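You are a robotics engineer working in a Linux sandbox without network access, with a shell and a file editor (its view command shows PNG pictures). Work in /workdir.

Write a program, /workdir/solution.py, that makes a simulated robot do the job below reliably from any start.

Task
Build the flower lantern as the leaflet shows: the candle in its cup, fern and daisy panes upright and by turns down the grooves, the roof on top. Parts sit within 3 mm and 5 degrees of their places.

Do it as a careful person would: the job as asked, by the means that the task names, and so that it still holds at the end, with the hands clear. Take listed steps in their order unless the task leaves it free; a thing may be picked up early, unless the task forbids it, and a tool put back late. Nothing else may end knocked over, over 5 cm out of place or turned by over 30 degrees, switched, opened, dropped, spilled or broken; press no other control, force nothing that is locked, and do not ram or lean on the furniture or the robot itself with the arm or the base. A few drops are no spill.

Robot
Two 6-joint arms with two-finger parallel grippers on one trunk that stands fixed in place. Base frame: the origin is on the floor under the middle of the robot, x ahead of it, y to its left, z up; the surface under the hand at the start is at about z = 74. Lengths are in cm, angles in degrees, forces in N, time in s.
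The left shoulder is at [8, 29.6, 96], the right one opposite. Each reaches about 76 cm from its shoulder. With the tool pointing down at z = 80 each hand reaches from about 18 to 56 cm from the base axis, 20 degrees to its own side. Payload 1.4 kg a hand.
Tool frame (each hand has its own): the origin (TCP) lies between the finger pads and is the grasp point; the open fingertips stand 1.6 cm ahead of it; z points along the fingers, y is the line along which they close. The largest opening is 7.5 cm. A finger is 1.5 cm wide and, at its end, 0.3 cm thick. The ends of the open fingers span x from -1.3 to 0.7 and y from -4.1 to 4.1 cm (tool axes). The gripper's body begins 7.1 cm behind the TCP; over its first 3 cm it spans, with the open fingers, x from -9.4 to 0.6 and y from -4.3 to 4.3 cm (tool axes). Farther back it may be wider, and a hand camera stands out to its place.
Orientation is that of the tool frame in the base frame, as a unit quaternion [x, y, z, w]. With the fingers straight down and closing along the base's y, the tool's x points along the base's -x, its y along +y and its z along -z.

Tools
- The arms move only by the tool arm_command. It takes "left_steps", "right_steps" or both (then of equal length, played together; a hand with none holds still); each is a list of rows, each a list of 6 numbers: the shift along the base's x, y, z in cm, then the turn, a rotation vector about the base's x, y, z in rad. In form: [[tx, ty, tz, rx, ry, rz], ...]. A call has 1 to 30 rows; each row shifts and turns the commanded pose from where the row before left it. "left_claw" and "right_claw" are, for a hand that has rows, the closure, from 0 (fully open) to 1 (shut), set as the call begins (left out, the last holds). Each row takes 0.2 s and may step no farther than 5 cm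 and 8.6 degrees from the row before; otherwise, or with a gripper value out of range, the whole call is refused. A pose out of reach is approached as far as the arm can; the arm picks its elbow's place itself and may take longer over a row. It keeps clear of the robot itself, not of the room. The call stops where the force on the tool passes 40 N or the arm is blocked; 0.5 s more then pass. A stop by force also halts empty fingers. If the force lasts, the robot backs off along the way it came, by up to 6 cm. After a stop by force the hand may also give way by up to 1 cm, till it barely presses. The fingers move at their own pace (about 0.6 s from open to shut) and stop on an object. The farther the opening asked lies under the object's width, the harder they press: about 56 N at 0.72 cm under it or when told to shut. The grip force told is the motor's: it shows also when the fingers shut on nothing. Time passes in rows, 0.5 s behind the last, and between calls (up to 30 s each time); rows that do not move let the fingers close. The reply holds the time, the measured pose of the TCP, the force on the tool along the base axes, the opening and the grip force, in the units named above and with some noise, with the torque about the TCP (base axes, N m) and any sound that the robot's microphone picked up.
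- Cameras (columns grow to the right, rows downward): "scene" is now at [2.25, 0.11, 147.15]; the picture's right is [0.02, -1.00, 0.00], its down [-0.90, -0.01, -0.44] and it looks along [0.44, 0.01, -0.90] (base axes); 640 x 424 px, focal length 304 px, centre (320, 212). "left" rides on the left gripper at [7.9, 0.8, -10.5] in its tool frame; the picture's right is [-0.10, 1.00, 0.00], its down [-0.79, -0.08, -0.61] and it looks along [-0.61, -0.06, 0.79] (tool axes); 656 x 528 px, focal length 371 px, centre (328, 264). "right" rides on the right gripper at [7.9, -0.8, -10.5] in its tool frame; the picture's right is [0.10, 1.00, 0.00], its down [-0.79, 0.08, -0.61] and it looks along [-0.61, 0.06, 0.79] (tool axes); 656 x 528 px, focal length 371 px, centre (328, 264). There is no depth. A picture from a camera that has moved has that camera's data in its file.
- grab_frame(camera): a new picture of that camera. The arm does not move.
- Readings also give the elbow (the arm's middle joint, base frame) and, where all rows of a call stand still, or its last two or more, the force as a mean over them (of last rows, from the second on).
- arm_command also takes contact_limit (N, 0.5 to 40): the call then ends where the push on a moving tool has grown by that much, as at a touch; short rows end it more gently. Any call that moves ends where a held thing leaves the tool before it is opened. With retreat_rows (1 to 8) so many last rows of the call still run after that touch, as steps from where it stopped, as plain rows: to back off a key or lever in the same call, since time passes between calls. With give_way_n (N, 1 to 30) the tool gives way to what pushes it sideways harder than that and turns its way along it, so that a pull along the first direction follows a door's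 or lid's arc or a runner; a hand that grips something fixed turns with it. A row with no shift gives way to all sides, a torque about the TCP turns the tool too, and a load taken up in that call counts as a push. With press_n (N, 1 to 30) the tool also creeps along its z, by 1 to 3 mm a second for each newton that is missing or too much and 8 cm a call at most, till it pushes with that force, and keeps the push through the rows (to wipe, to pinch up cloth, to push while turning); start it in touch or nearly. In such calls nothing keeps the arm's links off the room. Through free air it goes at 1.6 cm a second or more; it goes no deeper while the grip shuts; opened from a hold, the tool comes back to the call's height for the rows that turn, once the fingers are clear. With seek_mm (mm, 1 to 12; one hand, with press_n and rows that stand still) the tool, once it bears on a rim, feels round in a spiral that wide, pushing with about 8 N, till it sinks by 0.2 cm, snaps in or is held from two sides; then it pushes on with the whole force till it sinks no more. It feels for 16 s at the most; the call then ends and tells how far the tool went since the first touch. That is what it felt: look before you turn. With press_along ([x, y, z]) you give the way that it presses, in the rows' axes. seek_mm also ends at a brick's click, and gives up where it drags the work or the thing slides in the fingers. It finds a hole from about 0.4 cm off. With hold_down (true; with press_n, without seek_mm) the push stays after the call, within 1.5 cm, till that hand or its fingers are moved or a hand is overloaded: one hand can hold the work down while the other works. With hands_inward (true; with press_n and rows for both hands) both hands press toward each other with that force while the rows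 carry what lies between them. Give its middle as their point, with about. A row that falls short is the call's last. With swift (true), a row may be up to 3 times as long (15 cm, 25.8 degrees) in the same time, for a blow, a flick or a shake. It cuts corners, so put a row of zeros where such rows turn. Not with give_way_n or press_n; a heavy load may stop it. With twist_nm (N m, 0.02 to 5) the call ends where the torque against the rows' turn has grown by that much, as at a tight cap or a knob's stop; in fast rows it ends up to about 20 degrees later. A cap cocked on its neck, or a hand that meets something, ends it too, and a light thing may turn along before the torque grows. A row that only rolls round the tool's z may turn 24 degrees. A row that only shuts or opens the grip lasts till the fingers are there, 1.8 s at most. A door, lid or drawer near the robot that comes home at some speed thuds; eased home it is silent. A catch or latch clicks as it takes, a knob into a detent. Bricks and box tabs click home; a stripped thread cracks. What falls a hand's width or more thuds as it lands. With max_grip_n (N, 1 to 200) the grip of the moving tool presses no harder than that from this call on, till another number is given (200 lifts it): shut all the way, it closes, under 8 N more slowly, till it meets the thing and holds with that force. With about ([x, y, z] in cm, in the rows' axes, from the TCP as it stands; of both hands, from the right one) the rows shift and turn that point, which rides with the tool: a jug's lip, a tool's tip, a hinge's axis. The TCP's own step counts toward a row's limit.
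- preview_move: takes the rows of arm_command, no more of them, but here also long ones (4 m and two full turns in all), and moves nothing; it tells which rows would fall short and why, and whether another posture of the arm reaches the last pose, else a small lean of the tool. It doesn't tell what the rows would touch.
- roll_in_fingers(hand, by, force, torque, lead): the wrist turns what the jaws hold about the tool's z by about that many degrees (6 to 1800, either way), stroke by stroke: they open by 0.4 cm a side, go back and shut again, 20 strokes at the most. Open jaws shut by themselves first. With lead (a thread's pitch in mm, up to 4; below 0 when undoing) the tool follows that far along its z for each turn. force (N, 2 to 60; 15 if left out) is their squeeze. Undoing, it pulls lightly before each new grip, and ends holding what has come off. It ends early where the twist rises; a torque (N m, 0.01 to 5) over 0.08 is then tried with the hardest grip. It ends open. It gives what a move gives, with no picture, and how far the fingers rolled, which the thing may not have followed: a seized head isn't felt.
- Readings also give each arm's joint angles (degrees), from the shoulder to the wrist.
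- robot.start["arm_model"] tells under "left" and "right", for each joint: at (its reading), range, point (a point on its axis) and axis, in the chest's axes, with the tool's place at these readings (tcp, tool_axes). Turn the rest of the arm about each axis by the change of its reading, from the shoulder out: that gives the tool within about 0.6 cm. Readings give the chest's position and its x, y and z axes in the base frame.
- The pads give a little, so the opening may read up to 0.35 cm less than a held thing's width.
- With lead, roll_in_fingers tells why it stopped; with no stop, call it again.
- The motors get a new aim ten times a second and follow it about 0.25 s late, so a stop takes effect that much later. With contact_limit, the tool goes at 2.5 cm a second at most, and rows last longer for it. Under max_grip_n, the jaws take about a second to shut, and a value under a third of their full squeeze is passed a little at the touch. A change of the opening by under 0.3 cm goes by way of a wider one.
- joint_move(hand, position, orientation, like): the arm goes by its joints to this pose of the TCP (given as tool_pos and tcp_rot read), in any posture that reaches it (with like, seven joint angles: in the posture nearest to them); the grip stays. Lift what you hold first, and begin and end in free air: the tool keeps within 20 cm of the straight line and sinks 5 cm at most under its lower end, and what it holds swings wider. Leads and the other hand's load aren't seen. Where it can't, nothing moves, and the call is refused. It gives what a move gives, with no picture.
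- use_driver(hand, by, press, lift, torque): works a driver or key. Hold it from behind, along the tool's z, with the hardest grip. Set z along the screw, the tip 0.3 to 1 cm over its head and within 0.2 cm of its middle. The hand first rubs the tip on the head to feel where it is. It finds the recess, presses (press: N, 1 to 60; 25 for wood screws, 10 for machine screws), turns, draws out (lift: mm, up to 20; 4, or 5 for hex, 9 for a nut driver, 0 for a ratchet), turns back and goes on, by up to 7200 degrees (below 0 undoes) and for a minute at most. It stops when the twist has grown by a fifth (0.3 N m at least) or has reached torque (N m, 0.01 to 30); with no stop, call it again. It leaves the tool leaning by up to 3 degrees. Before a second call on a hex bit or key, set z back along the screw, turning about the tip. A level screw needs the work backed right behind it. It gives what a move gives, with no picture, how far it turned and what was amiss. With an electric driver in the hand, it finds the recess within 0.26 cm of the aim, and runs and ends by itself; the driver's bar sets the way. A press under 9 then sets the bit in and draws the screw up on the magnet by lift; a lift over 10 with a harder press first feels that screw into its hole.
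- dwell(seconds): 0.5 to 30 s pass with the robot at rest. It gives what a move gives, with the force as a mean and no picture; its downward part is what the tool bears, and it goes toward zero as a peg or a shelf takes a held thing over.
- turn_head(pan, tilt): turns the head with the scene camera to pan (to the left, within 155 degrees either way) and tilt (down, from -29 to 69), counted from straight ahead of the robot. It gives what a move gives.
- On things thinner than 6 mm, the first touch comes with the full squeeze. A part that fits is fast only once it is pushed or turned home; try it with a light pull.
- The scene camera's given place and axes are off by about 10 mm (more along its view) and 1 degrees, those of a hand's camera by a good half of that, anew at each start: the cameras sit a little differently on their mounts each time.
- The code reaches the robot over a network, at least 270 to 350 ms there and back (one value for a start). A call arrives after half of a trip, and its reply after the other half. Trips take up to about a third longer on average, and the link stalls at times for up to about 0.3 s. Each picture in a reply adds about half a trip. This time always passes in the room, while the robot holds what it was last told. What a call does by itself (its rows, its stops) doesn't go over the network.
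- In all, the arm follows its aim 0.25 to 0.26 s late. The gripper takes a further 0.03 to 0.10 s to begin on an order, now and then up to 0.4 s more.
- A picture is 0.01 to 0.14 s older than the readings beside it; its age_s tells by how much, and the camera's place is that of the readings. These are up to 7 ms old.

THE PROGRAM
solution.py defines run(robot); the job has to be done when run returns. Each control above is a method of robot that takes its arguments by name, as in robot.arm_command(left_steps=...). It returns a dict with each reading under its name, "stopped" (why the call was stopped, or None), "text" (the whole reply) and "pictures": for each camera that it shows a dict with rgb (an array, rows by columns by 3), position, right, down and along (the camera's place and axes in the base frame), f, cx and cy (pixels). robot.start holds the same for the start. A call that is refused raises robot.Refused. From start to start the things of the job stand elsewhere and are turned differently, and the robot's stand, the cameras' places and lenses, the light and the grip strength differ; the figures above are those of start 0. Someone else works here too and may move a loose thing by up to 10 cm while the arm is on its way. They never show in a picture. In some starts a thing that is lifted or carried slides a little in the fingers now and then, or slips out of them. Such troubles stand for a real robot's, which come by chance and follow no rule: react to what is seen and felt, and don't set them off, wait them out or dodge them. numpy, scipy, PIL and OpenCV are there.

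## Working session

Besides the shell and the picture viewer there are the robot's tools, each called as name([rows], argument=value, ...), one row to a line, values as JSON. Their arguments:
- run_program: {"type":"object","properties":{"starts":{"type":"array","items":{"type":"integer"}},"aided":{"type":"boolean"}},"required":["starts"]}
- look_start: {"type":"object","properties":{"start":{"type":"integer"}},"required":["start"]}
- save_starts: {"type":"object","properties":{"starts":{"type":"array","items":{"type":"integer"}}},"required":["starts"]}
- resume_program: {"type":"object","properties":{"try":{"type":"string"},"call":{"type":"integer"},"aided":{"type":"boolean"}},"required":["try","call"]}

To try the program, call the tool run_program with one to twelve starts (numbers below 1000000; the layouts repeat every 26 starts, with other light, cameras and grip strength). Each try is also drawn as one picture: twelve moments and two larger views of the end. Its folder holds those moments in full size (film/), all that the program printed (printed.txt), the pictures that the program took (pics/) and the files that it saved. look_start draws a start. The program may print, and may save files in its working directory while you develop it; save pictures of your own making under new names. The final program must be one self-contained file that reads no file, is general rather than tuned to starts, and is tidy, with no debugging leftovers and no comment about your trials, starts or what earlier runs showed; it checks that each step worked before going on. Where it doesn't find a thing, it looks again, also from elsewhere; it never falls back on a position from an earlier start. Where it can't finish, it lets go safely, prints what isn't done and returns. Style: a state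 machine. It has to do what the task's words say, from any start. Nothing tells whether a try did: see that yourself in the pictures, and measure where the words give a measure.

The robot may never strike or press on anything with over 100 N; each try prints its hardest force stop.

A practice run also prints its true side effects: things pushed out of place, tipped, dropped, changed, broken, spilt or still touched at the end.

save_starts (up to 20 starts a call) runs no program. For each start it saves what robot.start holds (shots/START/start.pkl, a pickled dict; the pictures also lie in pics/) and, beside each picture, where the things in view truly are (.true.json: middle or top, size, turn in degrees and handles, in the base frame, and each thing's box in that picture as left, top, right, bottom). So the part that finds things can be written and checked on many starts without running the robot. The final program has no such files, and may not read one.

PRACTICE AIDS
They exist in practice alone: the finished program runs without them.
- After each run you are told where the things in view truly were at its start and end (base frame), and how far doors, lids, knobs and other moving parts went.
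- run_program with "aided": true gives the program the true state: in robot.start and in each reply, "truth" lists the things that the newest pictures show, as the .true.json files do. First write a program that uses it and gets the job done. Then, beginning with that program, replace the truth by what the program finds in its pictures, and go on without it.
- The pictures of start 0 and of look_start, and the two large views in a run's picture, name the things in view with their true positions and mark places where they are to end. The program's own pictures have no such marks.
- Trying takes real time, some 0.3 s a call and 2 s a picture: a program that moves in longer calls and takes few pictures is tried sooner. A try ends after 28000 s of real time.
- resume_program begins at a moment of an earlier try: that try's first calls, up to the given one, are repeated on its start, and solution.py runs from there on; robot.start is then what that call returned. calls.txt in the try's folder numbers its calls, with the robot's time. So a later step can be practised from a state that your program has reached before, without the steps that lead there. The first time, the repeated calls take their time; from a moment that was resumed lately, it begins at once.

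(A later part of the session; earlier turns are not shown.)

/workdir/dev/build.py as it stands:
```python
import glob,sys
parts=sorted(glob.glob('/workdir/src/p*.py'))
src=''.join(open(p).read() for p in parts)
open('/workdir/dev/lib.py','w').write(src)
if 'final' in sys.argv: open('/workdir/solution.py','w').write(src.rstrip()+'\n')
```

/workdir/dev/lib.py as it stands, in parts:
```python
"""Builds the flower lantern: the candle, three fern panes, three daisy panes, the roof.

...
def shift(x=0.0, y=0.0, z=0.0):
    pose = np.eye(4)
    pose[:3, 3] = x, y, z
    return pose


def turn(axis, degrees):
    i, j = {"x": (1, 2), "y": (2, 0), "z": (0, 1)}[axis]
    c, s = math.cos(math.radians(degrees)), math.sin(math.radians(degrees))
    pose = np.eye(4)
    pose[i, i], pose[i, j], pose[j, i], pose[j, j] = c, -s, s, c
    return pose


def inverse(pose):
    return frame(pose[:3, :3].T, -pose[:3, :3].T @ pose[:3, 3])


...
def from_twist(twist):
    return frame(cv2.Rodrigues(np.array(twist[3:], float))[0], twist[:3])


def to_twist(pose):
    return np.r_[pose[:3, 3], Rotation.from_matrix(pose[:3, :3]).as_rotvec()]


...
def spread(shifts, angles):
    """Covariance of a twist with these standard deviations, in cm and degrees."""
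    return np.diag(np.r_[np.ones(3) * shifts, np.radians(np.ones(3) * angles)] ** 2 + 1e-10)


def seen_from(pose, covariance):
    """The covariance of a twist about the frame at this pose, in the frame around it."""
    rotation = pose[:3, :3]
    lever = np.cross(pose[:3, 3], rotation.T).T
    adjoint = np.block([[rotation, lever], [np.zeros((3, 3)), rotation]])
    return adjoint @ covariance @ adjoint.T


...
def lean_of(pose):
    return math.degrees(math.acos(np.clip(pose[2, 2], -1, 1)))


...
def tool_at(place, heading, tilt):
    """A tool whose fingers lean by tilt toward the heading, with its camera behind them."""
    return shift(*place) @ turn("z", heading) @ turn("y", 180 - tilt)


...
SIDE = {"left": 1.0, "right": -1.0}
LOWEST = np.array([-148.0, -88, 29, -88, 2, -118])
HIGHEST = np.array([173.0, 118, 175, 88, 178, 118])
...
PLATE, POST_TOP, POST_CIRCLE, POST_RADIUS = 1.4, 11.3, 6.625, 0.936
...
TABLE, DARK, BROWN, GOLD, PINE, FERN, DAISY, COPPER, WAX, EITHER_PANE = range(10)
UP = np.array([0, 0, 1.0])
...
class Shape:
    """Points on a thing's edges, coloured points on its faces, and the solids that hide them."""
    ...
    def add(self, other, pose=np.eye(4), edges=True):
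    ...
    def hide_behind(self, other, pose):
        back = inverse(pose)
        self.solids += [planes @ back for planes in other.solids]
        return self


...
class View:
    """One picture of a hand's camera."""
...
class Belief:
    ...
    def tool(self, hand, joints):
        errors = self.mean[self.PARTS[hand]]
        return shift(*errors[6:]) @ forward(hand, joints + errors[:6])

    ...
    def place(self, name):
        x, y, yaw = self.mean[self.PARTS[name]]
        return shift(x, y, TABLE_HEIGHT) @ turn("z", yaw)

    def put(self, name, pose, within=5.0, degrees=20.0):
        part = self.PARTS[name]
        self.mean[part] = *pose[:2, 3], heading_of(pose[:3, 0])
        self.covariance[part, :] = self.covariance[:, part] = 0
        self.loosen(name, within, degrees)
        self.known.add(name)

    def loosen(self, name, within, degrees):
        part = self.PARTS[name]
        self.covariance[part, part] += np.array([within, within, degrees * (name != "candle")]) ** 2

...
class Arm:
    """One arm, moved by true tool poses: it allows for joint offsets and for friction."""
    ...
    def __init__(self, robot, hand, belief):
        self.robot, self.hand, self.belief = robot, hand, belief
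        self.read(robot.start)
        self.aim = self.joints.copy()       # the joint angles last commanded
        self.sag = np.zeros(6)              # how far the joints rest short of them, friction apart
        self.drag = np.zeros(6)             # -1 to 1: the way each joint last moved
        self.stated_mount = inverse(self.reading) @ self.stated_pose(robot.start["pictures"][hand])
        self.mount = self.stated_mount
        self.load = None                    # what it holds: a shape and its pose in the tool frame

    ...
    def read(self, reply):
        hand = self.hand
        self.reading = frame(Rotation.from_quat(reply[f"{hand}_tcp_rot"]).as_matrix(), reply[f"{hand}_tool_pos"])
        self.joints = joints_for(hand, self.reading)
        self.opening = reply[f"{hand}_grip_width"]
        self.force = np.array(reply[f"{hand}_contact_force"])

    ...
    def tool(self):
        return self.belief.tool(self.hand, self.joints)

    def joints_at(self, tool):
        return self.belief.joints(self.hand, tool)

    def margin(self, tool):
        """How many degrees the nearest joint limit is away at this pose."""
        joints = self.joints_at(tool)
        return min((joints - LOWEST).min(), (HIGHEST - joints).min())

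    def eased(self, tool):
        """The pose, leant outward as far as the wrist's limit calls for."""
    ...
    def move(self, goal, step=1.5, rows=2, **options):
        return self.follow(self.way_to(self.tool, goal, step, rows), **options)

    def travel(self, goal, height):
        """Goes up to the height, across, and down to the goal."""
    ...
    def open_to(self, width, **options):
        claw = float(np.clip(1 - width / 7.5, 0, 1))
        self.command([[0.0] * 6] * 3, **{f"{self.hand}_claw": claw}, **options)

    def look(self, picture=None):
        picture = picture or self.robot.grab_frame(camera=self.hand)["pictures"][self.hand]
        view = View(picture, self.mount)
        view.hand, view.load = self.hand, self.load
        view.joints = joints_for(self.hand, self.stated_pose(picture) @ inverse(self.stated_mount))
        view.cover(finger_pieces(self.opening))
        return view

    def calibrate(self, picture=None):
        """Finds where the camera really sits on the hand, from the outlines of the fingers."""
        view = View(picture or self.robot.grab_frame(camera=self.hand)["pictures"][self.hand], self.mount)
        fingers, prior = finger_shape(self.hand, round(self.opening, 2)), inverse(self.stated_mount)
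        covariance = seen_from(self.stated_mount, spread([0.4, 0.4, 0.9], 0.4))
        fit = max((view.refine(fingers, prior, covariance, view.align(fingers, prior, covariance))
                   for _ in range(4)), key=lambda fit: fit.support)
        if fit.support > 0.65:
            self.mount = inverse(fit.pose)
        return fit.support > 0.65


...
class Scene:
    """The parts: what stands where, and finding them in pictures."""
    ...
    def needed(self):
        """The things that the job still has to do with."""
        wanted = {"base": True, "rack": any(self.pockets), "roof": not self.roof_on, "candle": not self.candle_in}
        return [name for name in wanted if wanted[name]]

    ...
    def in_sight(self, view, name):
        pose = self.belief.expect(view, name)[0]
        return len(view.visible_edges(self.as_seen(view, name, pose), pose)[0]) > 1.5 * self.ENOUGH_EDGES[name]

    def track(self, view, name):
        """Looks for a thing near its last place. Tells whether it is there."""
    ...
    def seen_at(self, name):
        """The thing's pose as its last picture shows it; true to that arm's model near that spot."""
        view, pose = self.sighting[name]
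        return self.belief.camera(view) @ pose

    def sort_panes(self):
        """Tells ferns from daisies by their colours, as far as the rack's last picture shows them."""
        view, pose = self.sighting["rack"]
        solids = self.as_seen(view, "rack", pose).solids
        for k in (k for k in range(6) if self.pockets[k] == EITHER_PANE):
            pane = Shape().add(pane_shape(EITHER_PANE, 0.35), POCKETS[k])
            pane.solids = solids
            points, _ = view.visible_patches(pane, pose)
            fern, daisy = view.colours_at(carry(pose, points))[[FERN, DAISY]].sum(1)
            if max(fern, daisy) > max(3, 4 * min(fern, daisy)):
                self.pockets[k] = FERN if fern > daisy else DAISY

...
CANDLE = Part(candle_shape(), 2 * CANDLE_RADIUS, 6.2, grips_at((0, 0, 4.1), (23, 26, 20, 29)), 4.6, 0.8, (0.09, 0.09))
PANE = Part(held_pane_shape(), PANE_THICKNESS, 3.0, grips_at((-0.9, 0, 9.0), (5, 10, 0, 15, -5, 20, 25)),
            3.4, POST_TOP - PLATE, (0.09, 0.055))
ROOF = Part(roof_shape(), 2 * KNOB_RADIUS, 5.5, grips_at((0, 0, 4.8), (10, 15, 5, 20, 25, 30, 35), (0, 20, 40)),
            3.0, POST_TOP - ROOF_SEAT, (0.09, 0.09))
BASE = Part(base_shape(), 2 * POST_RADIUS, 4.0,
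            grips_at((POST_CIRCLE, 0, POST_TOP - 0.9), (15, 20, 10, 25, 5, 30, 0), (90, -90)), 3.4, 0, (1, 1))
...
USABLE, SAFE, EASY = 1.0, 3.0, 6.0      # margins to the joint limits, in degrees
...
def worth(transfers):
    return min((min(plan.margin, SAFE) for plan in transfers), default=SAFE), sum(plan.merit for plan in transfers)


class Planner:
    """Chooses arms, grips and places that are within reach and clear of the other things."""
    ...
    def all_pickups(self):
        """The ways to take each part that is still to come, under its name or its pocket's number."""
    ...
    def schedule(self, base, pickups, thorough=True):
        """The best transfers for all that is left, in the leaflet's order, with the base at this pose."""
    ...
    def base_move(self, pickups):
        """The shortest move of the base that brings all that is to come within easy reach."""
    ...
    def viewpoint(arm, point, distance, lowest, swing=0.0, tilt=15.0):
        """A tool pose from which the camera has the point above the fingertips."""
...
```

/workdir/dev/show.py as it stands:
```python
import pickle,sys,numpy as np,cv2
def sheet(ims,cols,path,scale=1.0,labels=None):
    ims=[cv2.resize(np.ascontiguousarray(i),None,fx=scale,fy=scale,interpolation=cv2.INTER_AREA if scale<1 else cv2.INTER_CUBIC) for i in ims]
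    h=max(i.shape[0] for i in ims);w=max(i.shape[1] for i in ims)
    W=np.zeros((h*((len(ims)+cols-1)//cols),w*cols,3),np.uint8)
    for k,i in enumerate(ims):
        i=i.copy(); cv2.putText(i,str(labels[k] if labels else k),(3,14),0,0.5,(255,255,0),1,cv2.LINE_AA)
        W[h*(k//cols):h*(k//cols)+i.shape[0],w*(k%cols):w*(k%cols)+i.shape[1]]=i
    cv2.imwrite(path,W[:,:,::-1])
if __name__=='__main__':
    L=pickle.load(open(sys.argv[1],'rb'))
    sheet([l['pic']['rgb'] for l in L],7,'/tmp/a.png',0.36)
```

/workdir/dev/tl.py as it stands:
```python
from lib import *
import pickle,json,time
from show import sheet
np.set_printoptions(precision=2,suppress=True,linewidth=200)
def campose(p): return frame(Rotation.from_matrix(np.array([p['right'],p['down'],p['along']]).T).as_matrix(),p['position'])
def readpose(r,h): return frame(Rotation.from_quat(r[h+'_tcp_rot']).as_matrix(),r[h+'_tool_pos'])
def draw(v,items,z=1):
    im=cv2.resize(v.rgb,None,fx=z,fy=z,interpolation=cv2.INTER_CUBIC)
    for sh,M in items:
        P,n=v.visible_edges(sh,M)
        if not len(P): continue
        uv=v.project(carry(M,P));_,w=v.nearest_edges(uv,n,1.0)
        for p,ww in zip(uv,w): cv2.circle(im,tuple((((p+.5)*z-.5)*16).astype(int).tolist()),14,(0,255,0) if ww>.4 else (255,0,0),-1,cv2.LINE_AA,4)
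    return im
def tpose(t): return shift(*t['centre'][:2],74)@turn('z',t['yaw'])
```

```bash
cd /workdir && python3 - <<'E'
p='src/p4_arm.py';s=open(p).read()
s=s.replace('''        """How many degrees the nearest joint limit is away at this pose."""
        joints = self.joints_at(tool)
        return min((joints - LOWEST).min(), (HIGHEST - joints).min())
''','''        """How many degrees the nearest joint limit is away at this pose; a stretched elbow's count less."""
        joints = self.joints_at(tool)
        return min(((joints - LOWEST) * [1, 1, 0.6, 1, 1, 1]).min(), (HIGHEST - joints).min())
''')
open(p,'w').write(s)
E
cat > src/p7_job.py <<'E'
# ----------------------------------------------------------------------- state machine

CLEAR = 88.0        # what the hand carries, or its fingertips, pass over the things at this height
LOOKOUTS = [(28, 18, 0), (30, 16, -35), (34, 24, 10), (24, 14, -10), (38, 10, -20), (26, 30, 20)]
NAMES = {FERN: "fern pane", DAISY: "daisy pane"}


class Job:
    """Each state does one step, checks it, and returns the next state."""

    def __init__(self, robot):
        self.robot = robot
        self.scene = Scene()
        self.belief = self.scene.belief
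        self.arms = {hand: Arm(robot, hand, self.belief) for hand in SIDE}
        self.planner = Planner(self.scene, self.arms)
        self.busy = None            # the arm that is over the work; the other is parked
        self.plan = None
        self.setbacks = 0
        self.trouble = None

    def run(self):
        state = self.wake
        while state:
            state = state()

    # --- helpers

    def height_for(self, arm):
        lowest = -carry(arm.load[1], [0, 0, 0]) @ arm.load[1][:3, 2] if arm.load else 2.2
        return CLEAR + lowest + 5 * self.scene.roof_on

    def go(self, arm, goal):
        if self.busy not in (None, arm):
            self.park(self.busy)
        self.busy = arm
        return arm.travel(arm.eased(goal), self.height_for(arm))

    def park(self, arm):
        side = SIDE[arm.hand]
        arm.travel(arm.eased(tool_at((21, 45 * side, 103), 30 * side, 15)), self.height_for(arm) + 4)

    def look_at(self, arm, name, distance=30.0, **options):
        point = carry(self.belief.place(name), [0, 0, 4])
        self.go(arm, self.planner.viewpoint(arm, point, distance, self.height_for(arm) + 3, **options))
        return arm.look()

    def arms_by_nearness(self, name):
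        y = self.belief.place(name)[1, 3]
        return sorted(self.arms.values(), key=lambda arm: -SIDE[arm.hand] * y)

    def setback(self, trouble, state):
        print(f"{trouble}; trying again")
        self.setbacks += 1
        self.trouble = trouble
        return state if self.setbacks <= 25 else self.give_up

    def lost(self, name):
        self.belief.known.discard(name)
        return self.setback(f"the {name} is not where it was", self.survey)

    def take_stock(self, view):
        """Follows the known things that a picture shows, and searches it for the others."""
        scene = self.scene
        for name in scene.needed():
            if name in self.belief.known and scene.in_sight(view, name):
                scene.track(view, name)
            elif name not in self.belief.known and (name != "candle" or len(self.belief.known)):
                scene.search(view, name)
        scene.overviews = scene.overviews[-7:] + [view]

    def missing(self):
        return [name for name in self.scene.needed() if name not in self.belief.known]

    # --- finding the parts

    def wake(self):
        for arm in sorted(self.arms.values(), key=lambda arm: SIDE[arm.hand] * arm.tool[1, 3]):
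            found = arm.calibrate(self.robot.start["pictures"][arm.hand])
            self.park(arm)
            if not (found or arm.calibrate()):
                self.trouble = f"the {arm.hand} camera does not show its fingers"
                return self.give_up
        return self.survey

    def survey(self):
        for (x, y, heading), arm in itertools.product(LOOKOUTS, self.arms.values()):
            if not self.missing():
                break
            side = SIDE[arm.hand]
            self.go(arm, tool_at((x, y * side, 102), heading * side, 12))
            self.take_stock(arm.look())
        if self.missing():
            self.trouble = f"the {self.missing()[0]} is nowhere to be seen"
            return self.give_up
        return self.sort_panes if EITHER_PANE in self.scene.pockets else self.choose

    def sort_panes(self):
        """Looks at the base from two sides with each arm, and at the rack until every pane is told."""
        scene = self.scene
        scene.sort_panes()
        for arm in self.arms_by_nearness("rack")[::-1]:
            for swing in (-25, 25):
                self.take_stock(self.look_at(arm, "base", swing=swing))
                scene.sort_panes()
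        for swing, tilt in ((0, 25), (35, 25), (-35, 25), (60, 15), (-60, 15), (0, 40)):
            if EITHER_PANE in scene.pockets:
                self.take_stock(self.look_at(self.busy, "rack", swing=swing, tilt=tilt))
                scene.sort_panes()
        if scene.pockets.count(FERN) == scene.pockets.count(DAISY) == 3:
            return self.choose
        scene.pockets = [EITHER_PANE] * 6
        self.setbacks += 8
        return self.lost("rack")

    # --- moving one part

    def choose(self):
        pickups = self.planner.all_pickups()
        if not pickups:
            return self.finish
        plans = self.planner.schedule(self.belief.place("base"), pickups)
        self.plan = plans[0]
        if worth(plans[:1] if self.plan.part is CANDLE else plans)[0] < SAFE:
            self.plan = self.planner.base_move(pickups) or self.plan
        if self.plan.margin < USABLE:
            self.belief.known.discard(self.plan.source)
            self.setbacks += 5
            return self.setback(f"the {self.plan.source} or its seat is out of reach", self.survey)
        return self.approach

    def grip_pose(self):
        return self.scene.seen_at(self.plan.source) @ self.plan.pickup @ self.plan.grip

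    def approach(self):
        plan, scene = self.plan, self.scene
        arm, above = plan.arm, plan.part.above
        arm.open_to(plan.part.opening)
        self.go(arm, shift(z=above + 3.5) @ self.belief.place(plan.source) @ plan.pickup @ plan.grip)
        if not scene.track(arm.look(), plan.source):
            return self.lost(plan.source)
        for _ in range(3):
            arm.move(shift(z=above) @ self.grip_pose())
            if not scene.track(arm.look(), plan.source):
                return self.lost(plan.source)
            if np.linalg.norm((arm.tool - self.grip_pose())[:2, 3]) < 0.5:
                return self.grasp
        return self.setback("the hand does not come to rest over the part", self.choose)

    def grasp(self):
        plan, goal = self.plan, self.grip_pose()
        arm, part = plan.arm, plan.part
        if arm.move(shift(z=1) @ goal, 1) and arm.move(goal, 0.5) and self.scene.track(arm.look(), plan.source):
            off = to_twist(inverse(self.grip_pose()) @ arm.tool)
            if np.linalg.norm(off[:3]) < 0.5:
                arm.open_to(0)
                if abs(arm.opening + 0.12 - part.width) < min(0.3, 0.45 * part.width):
                    arm.load = part.shape, inverse(plan.grip @ from_twist(off * [1, 0, 1, 0, 1, 0]))
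                    return self.shift_base if part is BASE else self.lift
        arm.open_to(part.opening)
        arm.move(arm.eased(shift(z=part.above + 3) @ arm.tool))
        return self.setback("the grip missed", self.choose)

    def holding(self):
        return self.plan.arm.opening > 0.4 * self.plan.part.width

    def shift_base(self):
        plan = self.plan
        arm, goal = plan.arm, plan.seat @ inverse(plan.arm.load[1])
        for pose, step in ((shift(z=0.8) @ arm.tool, 0.4), (shift(z=0.8) @ goal, 0.6), (goal, 0.2)):
            if not (arm.move(pose, step, touching=True) and self.holding()):
                break
        self.belief.put("base", arm.tool @ arm.load[1] @ inverse(plan.pickup), 0.6, 4)
        self.let_go()
        if not self.scene.track(self.look_at(arm, "base"), "base"):
            return self.lost("base")
        return self.choose

    def let_go(self):
        arm, part = self.plan.arm, self.plan.part
        arm.open_to(part.width + (1.0 if part is CANDLE else 1.8))
        arm.load = None
        arm.move(arm.eased(shift(z=max(part.above + 2.5, CLEAR + 2 - arm.tool[2, 3])) @ arm.tool))

    def lift(self):
        plan = self.plan
        arm = plan.arm
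        if plan.part is PANE:
            self.kind, self.scene.pockets[plan.pocket] = self.scene.pockets[plan.pocket], None
        else:
            self.belief.known.discard(plan.source)
        arm.move(shift(z=2.5) @ arm.tool, 0.8)
        return self.carry if self.holding() else self.dropped

    def seat_pose(self, height, bias=(0, 0)):
        """The tool's pose with the part this high over its seat."""
        return self.scene.seen_at("base") @ self.plan.seat @ shift(*bias, height) @ inverse(self.plan.arm.load[1])

    def off_seat(self):
        """The part's pose, seen from its seat."""
        arm = self.plan.arm
        return inverse(self.scene.seen_at("base") @ self.plan.seat) @ arm.tool @ arm.load[1]

    def watch(self):
        """Measures how the part sits in the fingers, and where the base is."""
        arm = self.plan.arm
        view = arm.look()
        arm.feel_load(view)
        view.load = arm.load
        return self.scene.track(view, "base")

    def carry(self):
        plan = self.plan
        arm = plan.arm
        over = shift(z=POST_TOP + 2.3 - plan.seat[2, 3]) @ self.belief.place("base") @ plan.seat @ inverse(arm.load[1])
        if plan.part is ROOF:
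            over = max((shift(*(side * 12 * over[:3, 1] - 3 * UP * 0)) @ over for side in (-1, 1)), key=arm.margin)
        self.go(arm, over)
        if not self.holding():
            return self.dropped
        if not self.watch():
            self.trouble = "base lost"
            return self.give_up
        if plan.part is ROOF:
            arm.move(self.seat_pose(2.5))
        if plan.part is CANDLE:
            for height in (8.5, 3.5):
                arm.move(self.seat_pose(height), 1)
                self.watch()
        return self.enter

    def enter(self):
        plan = self.plan
        arm, part = plan.arm, plan.part
        for bias in [(0, 0), (0, 0), (0, 1), (0, -1), (1, 0), (-1, 0), (0, 0), (1, 1), (-1, -1), (1, -1), (-1, 1)]:
            bias = 1.6 * np.multiply(bias, part.play)
            for height in (1.0, 0.55):
                arm.move(self.seat_pose(part.mouth + height, bias), 0.2)
            for _ in range(3):
                arm.move(self.seat_pose(part.mouth + 0.3, bias), 0.2)
                if not self.holding():
                    return self.dropped
                if part is ROOF:
                    break
                self.watch()
                if (abs(self.off_seat()[:2, 3] - bias) < 1.3 * np.array(part.play)).all():
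                    break
            arm.move(self.seat_pose(part.mouth - 0.7, bias), 0.15, touching=True)
            if self.off_seat()[2, 3] < part.mouth - 0.3:
                return self.lower
            arm.move(self.seat_pose(part.mouth + 1.6, bias), 1)
        self.trouble = "does not go in"
        return self.give_up

    def lower(self):
        plan = self.plan
        arm, part = plan.arm, plan.part
        if part is PANE:
            self.watch()
        for height in (6.8, 3.6, 0.25) if part is PANE else (-0.1,):
            arm.move(self.seat_pose(height), 1 if part is PANE else 0.15, touching=True)
            if self.off_seat()[2, 3] > height + 0.6:
                self.trouble = "jams"
                return self.give_up
        self.let_go()
        return self.verify

    def verify(self):
        plan, scene = self.plan, self.scene
        if plan.part is PANE:
            scene.grooves[plan.groove] = self.kind
        elif plan.part is CANDLE:
            scene.candle_in = True
        else:
            scene.roof_on = True
        self.belief.loosen("base", 0.2, 1)
        view = self.look_at(plan.arm, "base", tilt=25) if plan.part is ROOF else plan.arm.look()
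        if not scene.track(view, "base"):
            return self.lost("base")
        scene.shows_part(view, "base", plan.part.shape, plan.seat)
        return self.choose

    def dropped(self):
        self.trouble = "dropped"
        self.plan.arm.load = None
        return self.give_up

    def finish(self):
        self.park(self.busy)
        print("The lantern is built.")

    def give_up(self):
        print(f"Not done: {self.trouble}")


def run(robot):
    Job(robot).run()
E
python3 - <<'E'
p='/workdir/src/p4_arm.py';s=open(p).read()
s=s.replace('''    def calibrate(self''','''    def feel_load(self, view):
        """Measures how the load sits in the fingers."""
        shape, held = self.load
        covariance = seen_from(inverse(held), spread([0.15, 0.08, 0.15], [0.6, 0.7, 0.5]))
        fit = view.locate(shape, inverse(self.mount) @ held, covariance)
        if fit.support > 0.6:
            self.load = shape, self.mount @ fit.pose

    def calibrate(self''')
open(p,'w').write(s)
p='/workdir/src/p5_scene.py';s=open(p).read()
s=s.replace('''    def sort_panes(self''','''    def shows_part(self, view, name, part, pose):
        """The fit of a part that should be in this pose on a thing just tracked."""
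        prior = self.sighting[name][1] @ pose
        shape = Shape().add(part).hide_behind(self.shape(name), inverse(pose))
        return view.locate(shape, prior, spread([0.1, 0.1, 0.3], 1))

    def sort_panes(self''')
open(p,'w').write(s)
E
cat > dev/devlog.py <<'E'
"""Dev only: wraps lib to log fits, states and truth."""
import lib,pickle,cv2,numpy as np,os,time,sys,json
from tl import draw
N=[0];T0=time.time();LAST={}
def LOG(tag,view,name,fit,prior,shape,cov=None):
    N[0]+=1;os.makedirs('ov',exist_ok=True)
    d=lib.to_twist(lib.inverse(prior)@fit.pose)*[10,10,10,57.3,57.3,57.3]
    print(f'  [{N[0]}] {tag} {view.hand[0]} {name} s{fit.support:.2f} t{fit.tint:.2f} n{fit.count}',' '.join(f'{x:.1f}' for x in d))
    cv2.imwrite(f'ov/{N[0]:03d}.jpg',draw(view,[(shape,fit.pose)],2)[:,:,::-1],[1,85])
    pickle.dump(dict(tag=tag,name=name,png=cv2.imencode('.png',view.rgb)[1],covered=np.packbits(view.covered),hand=view.hand,joints=view.joints,mount=view.mount,pose=fit.pose,prior=prior,cov=cov,support=fit.support,
        shape=shape.__dict__,truth=LAST.get('truth')),open(f'ov/{N[0]:03d}.pkl','wb'))
_locate=lib.View.locate
def locate(self,shape,prior,cov,*a,**k):
    fit=_locate(self,shape,prior,cov,*a,**k);f=sys._getframe(1)
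    LOG(f.f_code.co_name,self,f.f_locals.get('name',''),fit,prior,shape,cov);return fit
lib.View.locate=locate
_search=lib.Scene.search
def search(self,view,name,*a,**k):
    ok=_search(self,view,name,*a,**k)
    if ok: LOG('search',view,name,LAST['fit'],LAST['fit'].pose,self.shape(name))
    else: print('  search',view.hand[0],name,'none')
    return ok
lib.Scene.search=search
_note=lib.Scene.note
def note(self,view,name,fit): LAST['fit']=fit;return _note(self,view,name,fit)
lib.Scene.note=note
_off=lib.Job.off_seat
def off(self):
    E=_off(self);d=lib.to_twist(E)*[10,10,10,57.3,57.3,57.3]
    print(f'   off {sys._getframe(1).f_code.co_name}',' '.join(f'{x:.1f}' for x in d),'F',self.plan.arm.force.round(0),'w',self.plan.arm.opening);return E
lib.Job.off_seat=off
def short(t): return f"{t['name']} {t['centre']} y{t['yaw']} t{t['tilt']}"
class Spy:
    def __init__(s,r): s.r=r;s.start=r.start;s.Refused=r.Refused;s.seen={};s.n=0;s.clock=0;s.see(r.start,True)
    def see(s,rep,quiet=False):
        T=rep.get('truth')
        if isinstance(T,dict): T=T.get('things',[t for v in T.values() if isinstance(v,list) for t in v])
        if not T: return
        LAST['truth']=T
        for t in T:
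            if not any(w in t['name'] for w in('pane','lantern','candle')): continue
            old=s.seen.setdefault(t['name'],[])
            key=np.array([*t['centre'],t['tilt']/10])
            if not any(abs(key-o).max()<.15 for o in old):
                if not quiet: print('    TRUE',short(t))
                old.append(key)
    def __getattr__(s,name):
        def call(**k):
            rep=getattr(s.r,name)(**k);s.n+=1;s.clock=rep.get('clock',s.clock)
            if rep.get('stopped'): print('    STOP',s.n,rep['stopped'])
            for line in rep.get('text','').split('\n'):
                if any(w in line.lower() for w in('sound','thud','click','microphone','heard')): print('    SOUND',s.n,line[:160])
            s.see(rep);return rep
        return call
def run(robot,first=None):
    spy=Spy(robot);job=lib.Job(spy);state=job.wake
    while state:
        if state.__name__=='approach':
            p=job.plan;print(f"PLAN {p.source} {p.arm.hand} pocket {p.pocket} groove {p.groove} tilt {lib.lean_of(p.grip@lib.turn('x',180)):.0f} margin {p.margin:.1f}")
        print(f'{state.__name__.upper()} call {spy.n} t{spy.clock:.0f} real{time.time()-T0:.0f}',flush=True)
        state=state()
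    print('offsets',job.belief.mean[:18].round(1),'setbacks',job.setbacks)
E
cat > dev/mk.sh <<'E'
#!/bin/bash
# dev build: solution.py runs lib through the logging wrapper
cd /workdir && python3 dev/build.py && cat > solution.py <<'F'
import sys; sys.path.append('/workdir/dev')
import devlog
def run(robot):
    devlog.run(robot)
F
python3 -c "
import sys;sys.path.insert(0,'/workdir/dev');import devlog"
E
chmod +x dev/mk.sh; dev/mk.sh
```

```text
(no output)
```

run_program(starts=[3,7], aided=true)

```text
start 3: the program ran to its end; ended at 434 s after 230 calls; force stops 0; side effects: ln roof is still touched; picture: runs/010_start3/film.png
truly, at the start (base frame, cm): lantern base middle [38.0, 8.6, 79.6], turned -90.0 degrees; battery candle middle [23.1, 11.4, 77.2], turned -86.0 degrees; fern pane middle [34.0, 37.1, 79.6], turned -110.0 degrees; daisy pane middle [31.5, 29.5, 79.6], turned -110.0 degrees; fern pane middle [37.3, 27.4, 79.6], turned -110.0 degrees; daisy pane middle [40.0, 34.9, 79.6], turned -110.0 degrees; fern pane middle [45.6, 32.8, 79.6], turned -110.0 degrees; daisy pane middle [42.8, 25.3, 79.6], turned -110.0 degrees; lantern roof middle [40.2, -15.1, 76.7], turned -97.0 degrees; letter k block middle [31.0, 51.0, 75.2], turned -85.0 degrees; locking wedge middle [31.0, 57.5, 75.0], turned -90.0 degrees; letter a block middle [38.0, 51.0, 75.2], turned -87.0 degrees; letter s block middle [38.5, 57.5, 75.2], turned -95.0 degrees; daisy block middle [45.6, 55.5, 75.2], turned -88.0 degrees; leaflet middle [59.7, 8.0, 87.3], turned -90.0 degrees; pane stand middle [38.5, 31.2, 75.2], turned -110.0 degrees
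truly, at the end (base frame, cm): lantern base middle [38.0, 8.6, 79.6], turned -90.0 degrees; battery candle middle [37.9, 8.6, 78.6], turned -86.0 degrees; fern pane middle [40.8, 3.6, 80.4], turned -150.0 degrees; daisy pane middle [35.1, 13.5, 80.4], turned -150.0 degrees; fern pane middle [32.3, 8.6, 80.4], turned 91.0 degrees; daisy pane middle [35.1, 3.7, 80.4], turned 150.0 degrees; fern pane middle [40.8, 13.6, 80.4], turned 150.0 degrees; daisy pane middle [43.8, 8.7, 80.4], turned 90.0 degrees; lantern roof middle [43.9, -1.9, 89.8], turned -90.0 degrees; leaflet middle [59.7, 8.0, 87.3], turned -90.0 degrees; letter k block middle [31.0, 51.0, 75.2], turned -85.0 degrees; letter a block middle [38.0, 51.0, 75.2], turned -87.0 degrees; letter s block middle [38.5, 57.5, 75.2], turned -95.0 degrees; pane stand middle [38.2, 31.3, 75.2], turned -111.0 degrees; daisy block middle [45.6, 55.5, 75.2], turned -88.0 degrees; type chase middle [40.0, 72.0, 74.7], turned -90.0 degrees
0.6 0.2 -0.4 0.0
  [109] track l rack s0.80 t0.96 n363 0.3 1.9 -0.8 0.1 -0.4 -0.1
GRASP call 198 t376 real546
  [110] track l rack s0.77 t0.96 n338 -0.8 1.1 -0.4 0.0 -0.3 -0.3
LIFT call 202 t382 real554
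    TRUE daisy pane [30.9, 29.6, 82.0] y-111.0 t0
CARRY call 203 t384 real557
    TRUE daisy pane [34.9, 13.6, 92.6] y-149.0 t0
  [111] feel_load l  s0.90 t0.00 n86 0.2 -0.1 0.0 -0.2 -0.1 -0.1
  [112] track l base s0.75 t0.86 n354 1.8 -1.5 -0.1 -0.2 -0.2 -0.3
ENTER call 205 t387 real564
    TRUE daisy pane [35.3, 13.3, 91.6] y-150.0 t0
    TRUE daisy pane [35.2, 13.4, 90.9] y-150.0 t0
    TRUE daisy pane [35.1, 13.4, 90.7] y-150.0 t0
  [113] feel_load l  s0.90 t0.00 n86 0.0 0.0 -0.1 0.0 0.0 -0.1
  [114] track l base s0.75 t0.85 n366 0.6 0.0 -0.1 -0.2 -0.1 0.1
   off enter -0.2 -0.6 102.8 0.0 0.1 -0.4 F [-0.  0. -1.] w 0.3
    TRUE daisy pane [35.1, 13.4, 89.7] y-150.0 t0
   off enter -0.2 0.0 92.5 0.1 0.0 -0.1 F [0. 0. 2.] w 0.3
LOWER call 210 t398 real582
  [115] feel_load l  s0.91 t0.00 n86 1.3 -0.0 0.2 0.0 -0.7 -0.1
  [116] track l base s0.73 t0.89 n349 0.6 0.5 -0.6 -0.1 -0.1 0.1
    TRUE daisy pane [35.1, 13.4, 87.3] y-150.0 t1
   off lower 0.8 0.0 68.9 -0.1 -0.2 0.0 F [-0.  1.  1.] w 0.3
    TRUE daisy pane [35.1, 13.5, 84.1] y-150.0 t1
   off lower 0.4 0.1 37.0 -0.1 -0.2 0.0 F [ 0. -0.  1.] w 0.3
    TRUE daisy pane [35.1, 13.5, 80.7] y-150.0 t1
   off lower 0.5 -0.0 2.5 0.1 -0.2 0.0 F [0. 0. 2.] w 0.3
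    TRUE daisy pane [35.1, 13.5, 80.4] y-150.0 t0
VERIFY call 216 t407 real597
  [117] track l base s0.75 t0.86 n370 0.3 -0.1 0.3 -0.1 -0.1 0.1
  [118] shows_part l base s0.97 t0.00 n44 -0.2 -0.1 -0.3 0.1 -0.2 0.0
CHOOSE call 217 t407 real600
PLAN roof right pocket None groove None tilt 20 margin 6.0
APPROACH call 217 t407 real601
  [119] track r roof s0.81 t0.98 n108 -1.9 -3.3 -3.5 -0.7 0.1 0.1
  [120] track r roof s0.83 t0.99 n138 -0.6 -1.1 -2.6 -0.5 -0.2 0.1
GRASP call 223 t422 real617
  [121] track r roof s0.78 t0.96 n141 -0.3 -0.3 -1.9 -0.3 -0.3 0.0
LIFT call 227 t428 real625
    TRUE lantern roof [39.6, -15.4, 78.5] y-96.0 t1
CARRY call 228 t430 real627
    TRUE lantern roof [43.9, -1.9, 89.8] y-90.0 t1
  [122] feel_load r  s0.76 t1.00 n119 0.2 0.4 0.3 0.4 0.2 -0.4
  [123] track r base s0.74 t0.84 n71 -1.2 1.9 0.2 0.2 -0.0 0.1
  [124] track r base s0.74 t0.84 n71 -1.3 2.1 0.1 0.1 -0.0 0.1
GIVE_UP call 230 t433 real635
Not done: base lost
offsets [-0.7  0.6 -0.8  3.6 -0.3 -0.5  0.9 -0.1 -0.1  0.5  0.2 -0.3 -2.2  1.6  0.4 -0.9  0.1  0.1] setbacks 0

start 7: the program ran to its end; ended at 539 s after 253 calls; force stops 0; side effects: ln pane0 is still touched; picture: runs/010_start7/film.png
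truly, at the start (base frame, cm): lantern base middle [44.1, -3.5, 79.6], turned -84.0 degrees; battery candle middle [31.8, -17.5, 77.2], turned -7.0 degrees; fern pane middle [33.0, 22.1, 79.6], turned -61.0 degrees; daisy pane middle [37.1, 15.2, 79.6], turned -61.0 degrees; fern pane middle [42.5, 18.2, 79.6], turned -61.0 degrees; daisy pane middle [38.6, 25.2, 79.6], turned -61.0 degrees; fern pane middle [43.8, 28.0, 79.6], turned -61.0 degrees; daisy pane middle [47.7, 21.0, 79.6], turned -61.0 degrees; lantern roof middle [43.8, -24.8, 76.7], turned -92.0 degrees; pane stand middle [40.4, 21.6, 75.2], turned -61.0 degrees; letter k block middle [36.0, 41.0, 75.2], turned -85.0 degrees; letter a block middle [43.0, 41.0, 75.2], turned -87.0 degrees; locking wedge middle [36.0, 47.5, 75.0], turned -90.0 degrees; letter s block middle [43.5, 47.5, 75.2], turned -95.0 degrees; daisy block middle [50.6, 45.5, 75.2], turned -88.0 degrees; leaflet middle [64.6, 1.0, 87.3], turned -90.0 degrees
truly, at the end (base frame, cm): lantern base middle [37.6, 1.2, 79.6], turned -107.0 degrees; battery candle middle [37.6, 1.3, 78.6], turned -30.0 degrees; fern pane middle [32.1, 2.7, 84.3], turned -107.0 degrees; daisy pane middle [36.9, 15.1, 79.6], turned -61.0 degrees; fern pane middle [42.3, 18.1, 79.6], turned -61.0 degrees; daisy pane middle [38.5, 25.1, 79.6], turned -61.0 degrees; fern pane middle [43.9, 28.1, 79.6], turned -61.0 degrees; daisy pane middle [47.7, 21.0, 79.6], turned -61.0 degrees; lantern roof middle [43.8, -24.8, 76.7], turned -92.0 degrees; pane stand middle [40.4, 21.6, 75.2], turned -61.0 degrees; leaflet middle [64.6, 1.0, 87.3], turned -90.0 degrees; letter k block middle [36.0, 41.0, 75.2], turned -85.0 degrees; corrugated card middle [24.4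, -77.5, 75.4], turned -90.0 degrees; white blotter middle [32.6, -77.5, 75.3], turned -90.0 degrees

    TRUE fern pane [32.0, 2.4, 90.9] y-107.0 t1
  [80] feel_load l  s0.82 t0.00 n107 0.0 -0.1 0.1 -0.0 -0.1 -0.0
  [81] track l base s0.82 t0.83 n508 -0.2 -0.7 0.3 -0.3 0.1 0.1
   off enter 1.8 0.7 104.8 0.1 -0.3 -0.0 F [ 1. -0.  6.] w 0.31
  [82] feel_load l  s0.81 t0.00 n107 -0.1 -0.0 0.1 -0.0 -0.0 -0.0
  [83] track l base s0.82 t0.82 n507 -0.3 -0.3 0.2 -0.2 0.1 -0.0
   off enter 1.8 0.8 105.0 0.2 -0.4 -0.1 F [ 2. -2.  6.] w 0.31
  [84] feel_load l  s0.80 t0.00 n107 0.1 -0.0 -0.1 0.0 -0.0 0.0
  [85] track l base s0.82 t0.84 n506 -0.4 0.6 0.1 -0.1 0.2 0.1
   off enter 1.9 0.5 104.6 0.3 -0.4 -0.1 F [-1.  1.  3.] w 0.31
   off enter 1.6 1.3 104.2 1.0 -0.8 -0.0 F [-0.  0. 10.] w 0.31
    TRUE fern pane [31.8, 3.0, 90.7] y-107.0 t2
  [86] feel_load l  s0.83 t0.00 n107 0.1 0.0 -0.1 -0.0 0.0 -0.0
  [87] track l base s0.83 t0.82 n506 -0.2 0.2 0.7 -0.3 0.1 0.1
   off enter 1.2 2.4 104.7 0.4 -0.1 -0.0 F [ 1. -2.  2.] w 0.31
  [88] feel_load l  s0.81 t0.00 n107 -0.0 -0.0 -0.1 0.0 0.0 -0.0
  [89] track l base s0.83 t0.81 n504 -0.3 0.4 0.3 -0.2 0.1 0.2
   off enter 0.9 2.1 104.4 0.5 -0.1 -0.2 F [ 0. -2.  4.] w 0.31
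  [90] feel_load l  s0.78 t0.00 n107 0.2 -0.0 -0.0 -0.0 -0.1 0.0
  [91] track l base s0.82 t0.81 n508 -0.7 0.0 0.0 -0.2 0.2 0.1
   off enter 1.0 2.0 104.2 0.4 -0.5 0.1 F [ 0. -2.  4.] w 0.31
   off enter 1.6 2.5 103.6 0.9 -0.6 -0.0 F [ 0. -0. 10.] w 0.31
    TRUE fern pane [32.0, 2.7, 90.3] y-106.0 t1
    TRUE fern pane [32.0, 2.7, 90.1] y-106.0 t1
  [92] feel_load l  s0.79 t0.00 n107 0.3 0.0 0.2 0.0 -0.2 0.1
  [93] track l base s0.82 t0.85 n516 0.1 -1.8 0.6 -0.2 0.0 -0.2
   off enter -0.5 -0.1 102.3 0.0 -0.2 0.5 F [ 1. -1. -0.] w 0.31
  [94] feel_load l  s0.79 t0.00 n107 0.8 -0.0 0.1 -0.0 -0.4 0.1
  [95] track l base s0.83 t0.83 n518 0.2 -1.9 0.5 -0.1 0.0 -0.2
   off enter -0.1 -0.8 101.5 -0.1 -0.4 0.5 F [ 2. -2.  1.] w 0.31
    TRUE fern pane [31.9, 2.7, 89.2] y-107.0 t2
   off enter 0.0 -0.5 93.2 0.2 0.1 -0.2 F [-1.  1. -0.] w 0.31
LOWER call 250 t535 real787
  [96] feel_load l  s0.80 t0.00 n106 0.6 0.0 0.1 0.1 -0.3 -0.0
  [97] track l base s0.83 t0.87 n519 -0.2 -1.3 -0.0 -0.1 0.1 -0.1
    TRUE fern pane [32.1, 2.7, 86.9] y-107.0 t2
   off lower 0.0 0.4 70.5 0.1 0.2 -0.1 F [ 2. -0.  1.] w 0.31
    TRUE fern pane [32.1, 2.7, 84.3] y-107.0 t2
   off lower -0.7 0.8 44.5 0.2 0.0 0.2 F [1. 0. 2.] w 0.31
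GIVE_UP call 253 t539 real796
Not done: jams
offsets [-0.7  0.7 -0.4 -2.2  1.9 -3.3 -0.8 -0.   0.4  0.5 -0.2 -0.1 -0.5  1.8 -0.6  0.5  0.6 -0. ] setbacks 0
```

```bash
cd /workdir && grep -v "TRUE" runs/010_start7/printed.txt | sed -n '1,135p' | cut -c1-110 | awk 'NR>18'
```

```text
  [15] track l base s0.84 t0.97 n576 2.0 1.7 0.1 -0.1 -0.2 0.1
  [16] track l roof s0.87 t0.97 n209 1.1 0.4 1.0 0.0 -0.0 0.3
  [17] track l candle s0.88 t0.98 n54 0.7 0.9 0.5 0.1 0.0 0.0
  [18] track l base s0.81 t0.86 n572 -0.4 3.7 -2.2 0.4 0.4 0.3
  [19] track l rack s0.77 t0.82 n208 -2.0 2.1 0.4 0.4 0.3 0.2
CHOOSE call 18 t52 real66
PLAN candle left pocket None groove None tilt 23 margin 6.0
APPROACH call 18 t52 real67
  [20] track l candle s0.91 t0.98 n57 -2.1 -4.1 3.6 -0.6 0.3 0.0
  [21] track l candle s0.86 t0.94 n57 -1.8 -1.9 1.7 -0.4 0.3 -0.1
GRASP call 23 t65 real80
  [22] track l candle s0.73 t0.87 n57 -1.3 -1.7 0.4 -0.3 0.2 -0.0
LIFT call 27 t72 real89
CARRY call 28 t73 real92
  [23] feel_load l  s0.77 t0.79 n38 -0.5 0.1 2.4 -0.1 -0.3 -0.0
  [24] track l base s0.80 t0.96 n361 -0.1 2.2 -3.5 -0.2 0.2 0.2
  [25] feel_load l  s0.83 t0.79 n37 -0.3 0.1 0.3 0.0 -0.1 0.0
  [26] track l base s0.82 t0.96 n352 0.1 0.7 -2.4 -0.2 0.1 0.1
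  [27] feel_load l  s0.85 t0.80 n37 0.0 -0.0 0.0 0.1 -0.0 -0.0
  [28] track l base s0.76 t0.98 n316 -0.1 -0.5 -1.6 -0.2 -0.1 0.1
ENTER call 34 t83 real111
  [29] feel_load l  s0.79 t0.75 n37 0.1 -0.0 -0.2 -0.1 -0.0 -0.1
  [30] track l base s0.71 t0.95 n272 -0.0 -0.7 -1.5 -0.1 -0.1 0.0
   off enter 0.2 0.7 11.1 -0.2 0.0 0.0 F [0. 0. 1.] w 3.61
   off enter -1.8 -1.4 1.3 -0.1 0.5 -0.3 F [-1.  2.  2.] w 3.61
LOWER call 39 t94 real127
   off lower -1.7 -0.1 1.2 -0.0 0.5 -0.1 F [-0.  0.  4.] w 3.61
VERIFY call 42 t100 real134
  [31] track l base s0.82 t0.97 n407 0.2 -1.3 -0.2 -0.1 -0.1 -0.2
  [32] shows_part l base s0.81 t0.84 n57 -1.2 0.8 0.9 -0.0 -0.0 0.0
CHOOSE call 43 t100 real136
PLAN base left pocket None groove None tilt 15 margin 6.0
APPROACH call 43 t100 real169
  [33] track l base s0.83 t0.94 n379 0.1 -0.9 -0.5 -0.3 -0.1 -0.1
  [34] track l base s0.78 t0.94 n334 0.8 0.5 -0.3 -0.3 0.0 0.1
GRASP call 48 t136 real196
  [35] track l base s0.77 t0.89 n327 0.1 -1.1 -0.3 -0.2 -0.1 0.1
SHIFT_BASE call 52 t143 real204
  [36] track l base s0.84 t0.94 n557 6.3 -3.4 -0.8 0.1 0.1 -9.9
CHOOSE call 59 t156 real222
PLAN base right pocket None groove None tilt 15 margin 6.0
APPROACH call 59 t156 real231
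  [37] track r base s0.78 t0.91 n387 -3.2 -2.7 0.5 0.0 0.0 0.1
  [38] track r base s0.75 t0.94 n357 -0.2 -0.7 0.1 0.1 -0.1 0.1
GRASP call 65 t180 real254
  [39] track r base s0.72 t0.94 n339 0.0 0.4 0.1 0.1 -0.1 -0.1
SHIFT_BASE call 69 t188 real263
  [40] track r base s0.83 t0.90 n644 -0.1 -2.4 0.3 -0.0 0.3 -4.1
CHOOSE call 76 t200 real283
PLAN base right pocket None groove None tilt 15 margin 6.0
APPROACH call 76 t200 real289
  [41] track r base s0.80 t0.90 n413 2.2 -0.8 -0.1 -0.1 0.0 -0.3
  [42] track r base s0.77 t0.92 n364 1.2 0.2 -0.3 -0.0 -0.1 -0.2
GRASP call 81 t214 real302
  [43] track r base s0.72 t0.92 n329 -0.5 0.6 -0.1 0.0 -0.1 0.1
SHIFT_BASE call 85 t221 real310
  [44] track r base s0.83 t0.90 n609 0.6 0.4 0.3 0.0 -0.0 -1.1
CHOOSE call 92 t233 real327
PLAN base right pocket None groove None tilt 15 margin 6.0
APPROACH call 92 t233 real332
  [45] track r base s0.80 t0.92 n410 1.7 -1.1 0.4 -0.0 0.1 -0.2
  [46] track r base s0.76 t0.93 n368 0.4 0.1 0.2 0.1 0.0 -0.0
GRASP call 97 t245 real344
  [47] track r base s0.73 t0.92 n332 0.0 0.3 0.1 0.0 0.1 -0.0
SHIFT_BASE call 101 t252 real351
  [48] track r base s0.83 t0.92 n629 1.9 -0.2 0.1 -0.0 -0.0 -0.8
CHOOSE call 108 t264 real368
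PLAN base right pocket None groove None tilt 15 margin 6.0
APPROACH call 108 t264 real373
  [49] track r base s0.81 t0.92 n413 1.6 -0.8 0.1 -0.0 0.1 -0.1
  [50] track r base s0.76 t0.95 n364 0.9 -0.1 -0.1 -0.0 -0.0 -0.1
GRASP call 113 t276 real385
  [51] track r base s0.71 t0.96 n321 -0.3 0.8 0.0 0.1 -0.0 -0.0
SHIFT_BASE call 117 t283 real394
  [52] track r base s0.82 t0.92 n627 0.6 -0.1 -0.2 -0.0 0.2 -0.7
CHOOSE call 124 t295 real411
PLAN base right pocket None groove None tilt 15 margin 6.0
APPROACH call 124 t295 real420
  [53] track r base s0.79 t0.92 n416 1.6 -0.3 -0.2 -0.1 0.0 -0.2
  [54] track r base s0.76 t0.93 n367 0.8 0.5 -0.2 -0.0 0.0 -0.1
GRASP call 129 t311 real436
  [55] track r base s0.71 t0.91 n335 0.2 0.5 0.2 -0.0 0.0 -0.2
SHIFT_BASE call 133 t318 real445
  [56] track r base s0.84 t0.92 n642 0.6 -0.3 0.4 -0.0 0.3 0.4
CHOOSE call 140 t331 real466
PLAN base right pocket None groove None tilt 15 margin 6.0
APPROACH call 140 t331 real470
  [57] track r base s0.80 t0.93 n418 1.6 -0.4 -0.0 -0.1 -0.0 -0.2
  [58] track r base s0.75 t0.95 n360 0.7 0.1 -0.3 -0.1 -0.1 -0.1
GRASP call 145 t342 real483
  [59] track r base s0.73 t0.92 n324 0.2 0.5 -0.1 -0.0 -0.1 -0.1
SHIFT_BASE call 149 t349 real493
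  [60] track r base s0.82 t0.91 n634 0.9 0.1 0.2 -0.0 0.3 -0.1
CHOOSE call 156 t360 real510
PLAN base right pocket None groove None tilt 15 margin 6.0
APPROACH call 156 t360 real517
  [61] track r base s0.80 t0.93 n425 1.5 -0.1 -0.4 -0.1 0.0 -0.2
  [62] track r base s0.74 t0.94 n365 0.6 0.3 -0.2 0.0 -0.0 -0.1
GRASP call 161 t374 real531
  [63] track r base s0.74 t0.92 n329 -0.5 0.5 0.1 0.0 -0.0 -0.0
SHIFT_BASE call 165 t381 real540
  [64] track r base s0.81 t0.90 n622 0.8 0.3 -0.0 0.0 0.2 -0.0
CHOOSE call 172 t392 real557
PLAN base right pocket None groove None tilt 15 margin 6.0
APPROACH call 172 t392 real561
  [65] track r base s0.81 t0.93 n419 1.6 -0.0 -0.1 -0.1 -0.0 -0.2
  [66] track r base s0.76 t0.95 n360 0.6 0.1 -0.2 -0.0 -0.0 -0.1
GRASP call 177 t403 real574
  [67] track r base s0.73 t0.91 n324 0.1 0.5 -0.1 -0.0 -0.0 -0.0
SHIFT_BASE call 181 t411 real583
  [68] track r base s0.84 t0.90 n587 0.9 -2.0 -0.1 -0.0 0.2 -1.2
CHOOSE call 188 t422 real600
PLAN base right pocket None groove None tilt 15 margin 6.0
APPROACH call 188 t422 real612
  [69] track r base s0.80 t0.91 n418 2.0 0.4 -0.1 -0.0 -0.1 -0.2
  [70] track r base s0.78 t0.92 n370 1.1 0.2 -0.4 -0.0 -0.1 -0.1
GRASP call 193 t441 real630
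```

```bash
cd /workdir && grep "TRUE lantern base\|SHIFT_BASE" runs/010_start7/printed.txt | cut -c1-70 | head -40; tail -75 runs/010_start7/printed.txt | head -32 | cut -c1-120; python3 - <<'E'
import cv2,glob,sys,numpy as np
sys.path.insert(0,'dev')
from show import sheet
ims=[cv2.imread(f'runs/010_start7/ov/{k:03d}.jpg')[:,:,::-1] for k in(84,85)]+[cv2.imread(f'runs/010_start3/ov/{k:03d}.jpg')[:,:,::-1] for k in(122,123)]
sheet(ims,2,'/tmp/a.png',.6)
E
```

```text
SHIFT_BASE call 52 t143 real204
    TRUE lantern base [40.3, 0.0, 79.7] y-107.0 t0
SHIFT_BASE call 69 t188 real263
    TRUE lantern base [39.3, -0.4, 80.1] y-112.0 t4
    TRUE lantern base [39.5, -0.6, 79.6] y-114.0 t0
SHIFT_BASE call 85 t221 real310
    TRUE lantern base [40.0, 0.4, 79.9] y-104.0 t2
    TRUE lantern base [40.2, 0.3, 79.6] y-104.0 t0
SHIFT_BASE call 101 t252 real351
    TRUE lantern base [39.7, 0.2, 80.1] y-106.0 t3
    TRUE lantern base [39.9, 0.1, 79.6] y-107.0 t0
SHIFT_BASE call 117 t283 real394
    TRUE lantern base [39.8, -0.1, 79.7] y-107.0 t0
    TRUE lantern base [39.3, -0.1, 80.2] y-109.0 t4
    TRUE lantern base [39.5, -0.3, 79.6] y-109.0 t0
SHIFT_BASE call 133 t318 real445
    TRUE lantern base [38.5, 0.5, 80.3] y-110.0 t4
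    TRUE lantern base [37.8, 1.1, 79.9] y-110.0 t2
    TRUE lantern base [37.9, 0.9, 79.6] y-110.0 t0
SHIFT_BASE call 149 t349 real493
    TRUE lantern base [37.7, 0.9, 79.6] y-111.0 t0
SHIFT_BASE call 165 t381 real540
    TRUE lantern base [37.5, 0.9, 79.9] y-112.0 t2
SHIFT_BASE call 181 t411 real583
    TRUE lantern base [37.0, 0.6, 80.0] y-115.0 t3
    TRUE lantern base [37.1, 0.4, 79.6] y-115.0 t0
SHIFT_BASE call 197 t449 real638
    TRUE lantern base [37.4, 1.2, 79.9] y-107.0 t2
    TRUE lantern base [37.6, 1.2, 79.6] y-107.0 t0
SHIFT_BASE call 197 t449 real638
    TRUE lantern base [37.4, 1.2, 79.9] y-107.0 t2
    TRUE battery candle [37.4, 1.3, 78.8] y-30.0 t2
    TRUE lantern base [37.6, 1.2, 79.6] y-107.0 t0
    TRUE battery candle [37.6, 1.3, 78.6] y-30.0 t0
  [72] track r base s0.83 t0.91 n625 2.1 1.0 0.2 0.0 0.1 -1.1
CHOOSE call 204 t461 real657
PLAN rack left pocket 0 groove 3 tilt 5 margin 6.0
APPROACH call 204 t461 real657
  [73] track l rack s0.81 t0.81 n302 -1.9 -3.0 -1.1 -0.1 0.6 -0.5
  [74] track l rack s0.81 t0.80 n266 -0.7 -1.8 -1.1 -0.1 0.5 -0.4
GRASP call 210 t475 real673
  [75] track l rack s0.78 t0.76 n230 -0.6 -0.7 -1.0 -0.1 0.2 -0.1
    TRUE fern pane [33.1, 22.2, 79.6] y-61.0 t0
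LIFT call 214 t481 real681
    TRUE fern pane [33.0, 22.3, 82.0] y-61.0 t0
    TRUE daisy pane [36.9, 15.1, 79.6] y-61.0 t0
    TRUE fern pane [42.3, 18.1, 79.6] y-61.0 t0
    TRUE daisy pane [38.5, 25.1, 79.6] y-61.0 t0
    TRUE fern pane [44.0, 28.1, 79.6] y-61.0 t1
CARRY call 215 t483 real683
    TRUE fern pane [31.7, 3.0, 92.0] y-106.0 t1
  [76] feel_load l  s0.83 t0.00 n107 -2.9 0.1 -1.6 -0.3 0.4 -0.3
  [77] track l base s0.81 t0.83 n530 2.9 -4.0 0.5 -0.6 0.1 -0.5
ENTER call 217 t487 real692
    TRUE fern pane [32.1, 2.5, 90.7] y-107.0 t1
    TRUE fern pane [32.0, 2.5, 90.5] y-107.0 t1
    TRUE fern pane [32.0, 2.5, 90.3] y-107.0 t1
  [78] feel_load l  s0.82 t0.00 n107 0.1 -0.0 0.2 -0.0 -0.1 -0.0
  [79] track l base s0.82 t0.82 n504 0.1 -2.7 0.6 -0.5 0.1 0.0
   off enter 0.6 0.4 104.8 0.0 0.0 -0.4 F [ 3. -1.  4.] w 0.31
   off enter 0.2 1.0 104.4 0.9 -0.5 -0.1 F [ 2. -2.  7.] w 0.31
```

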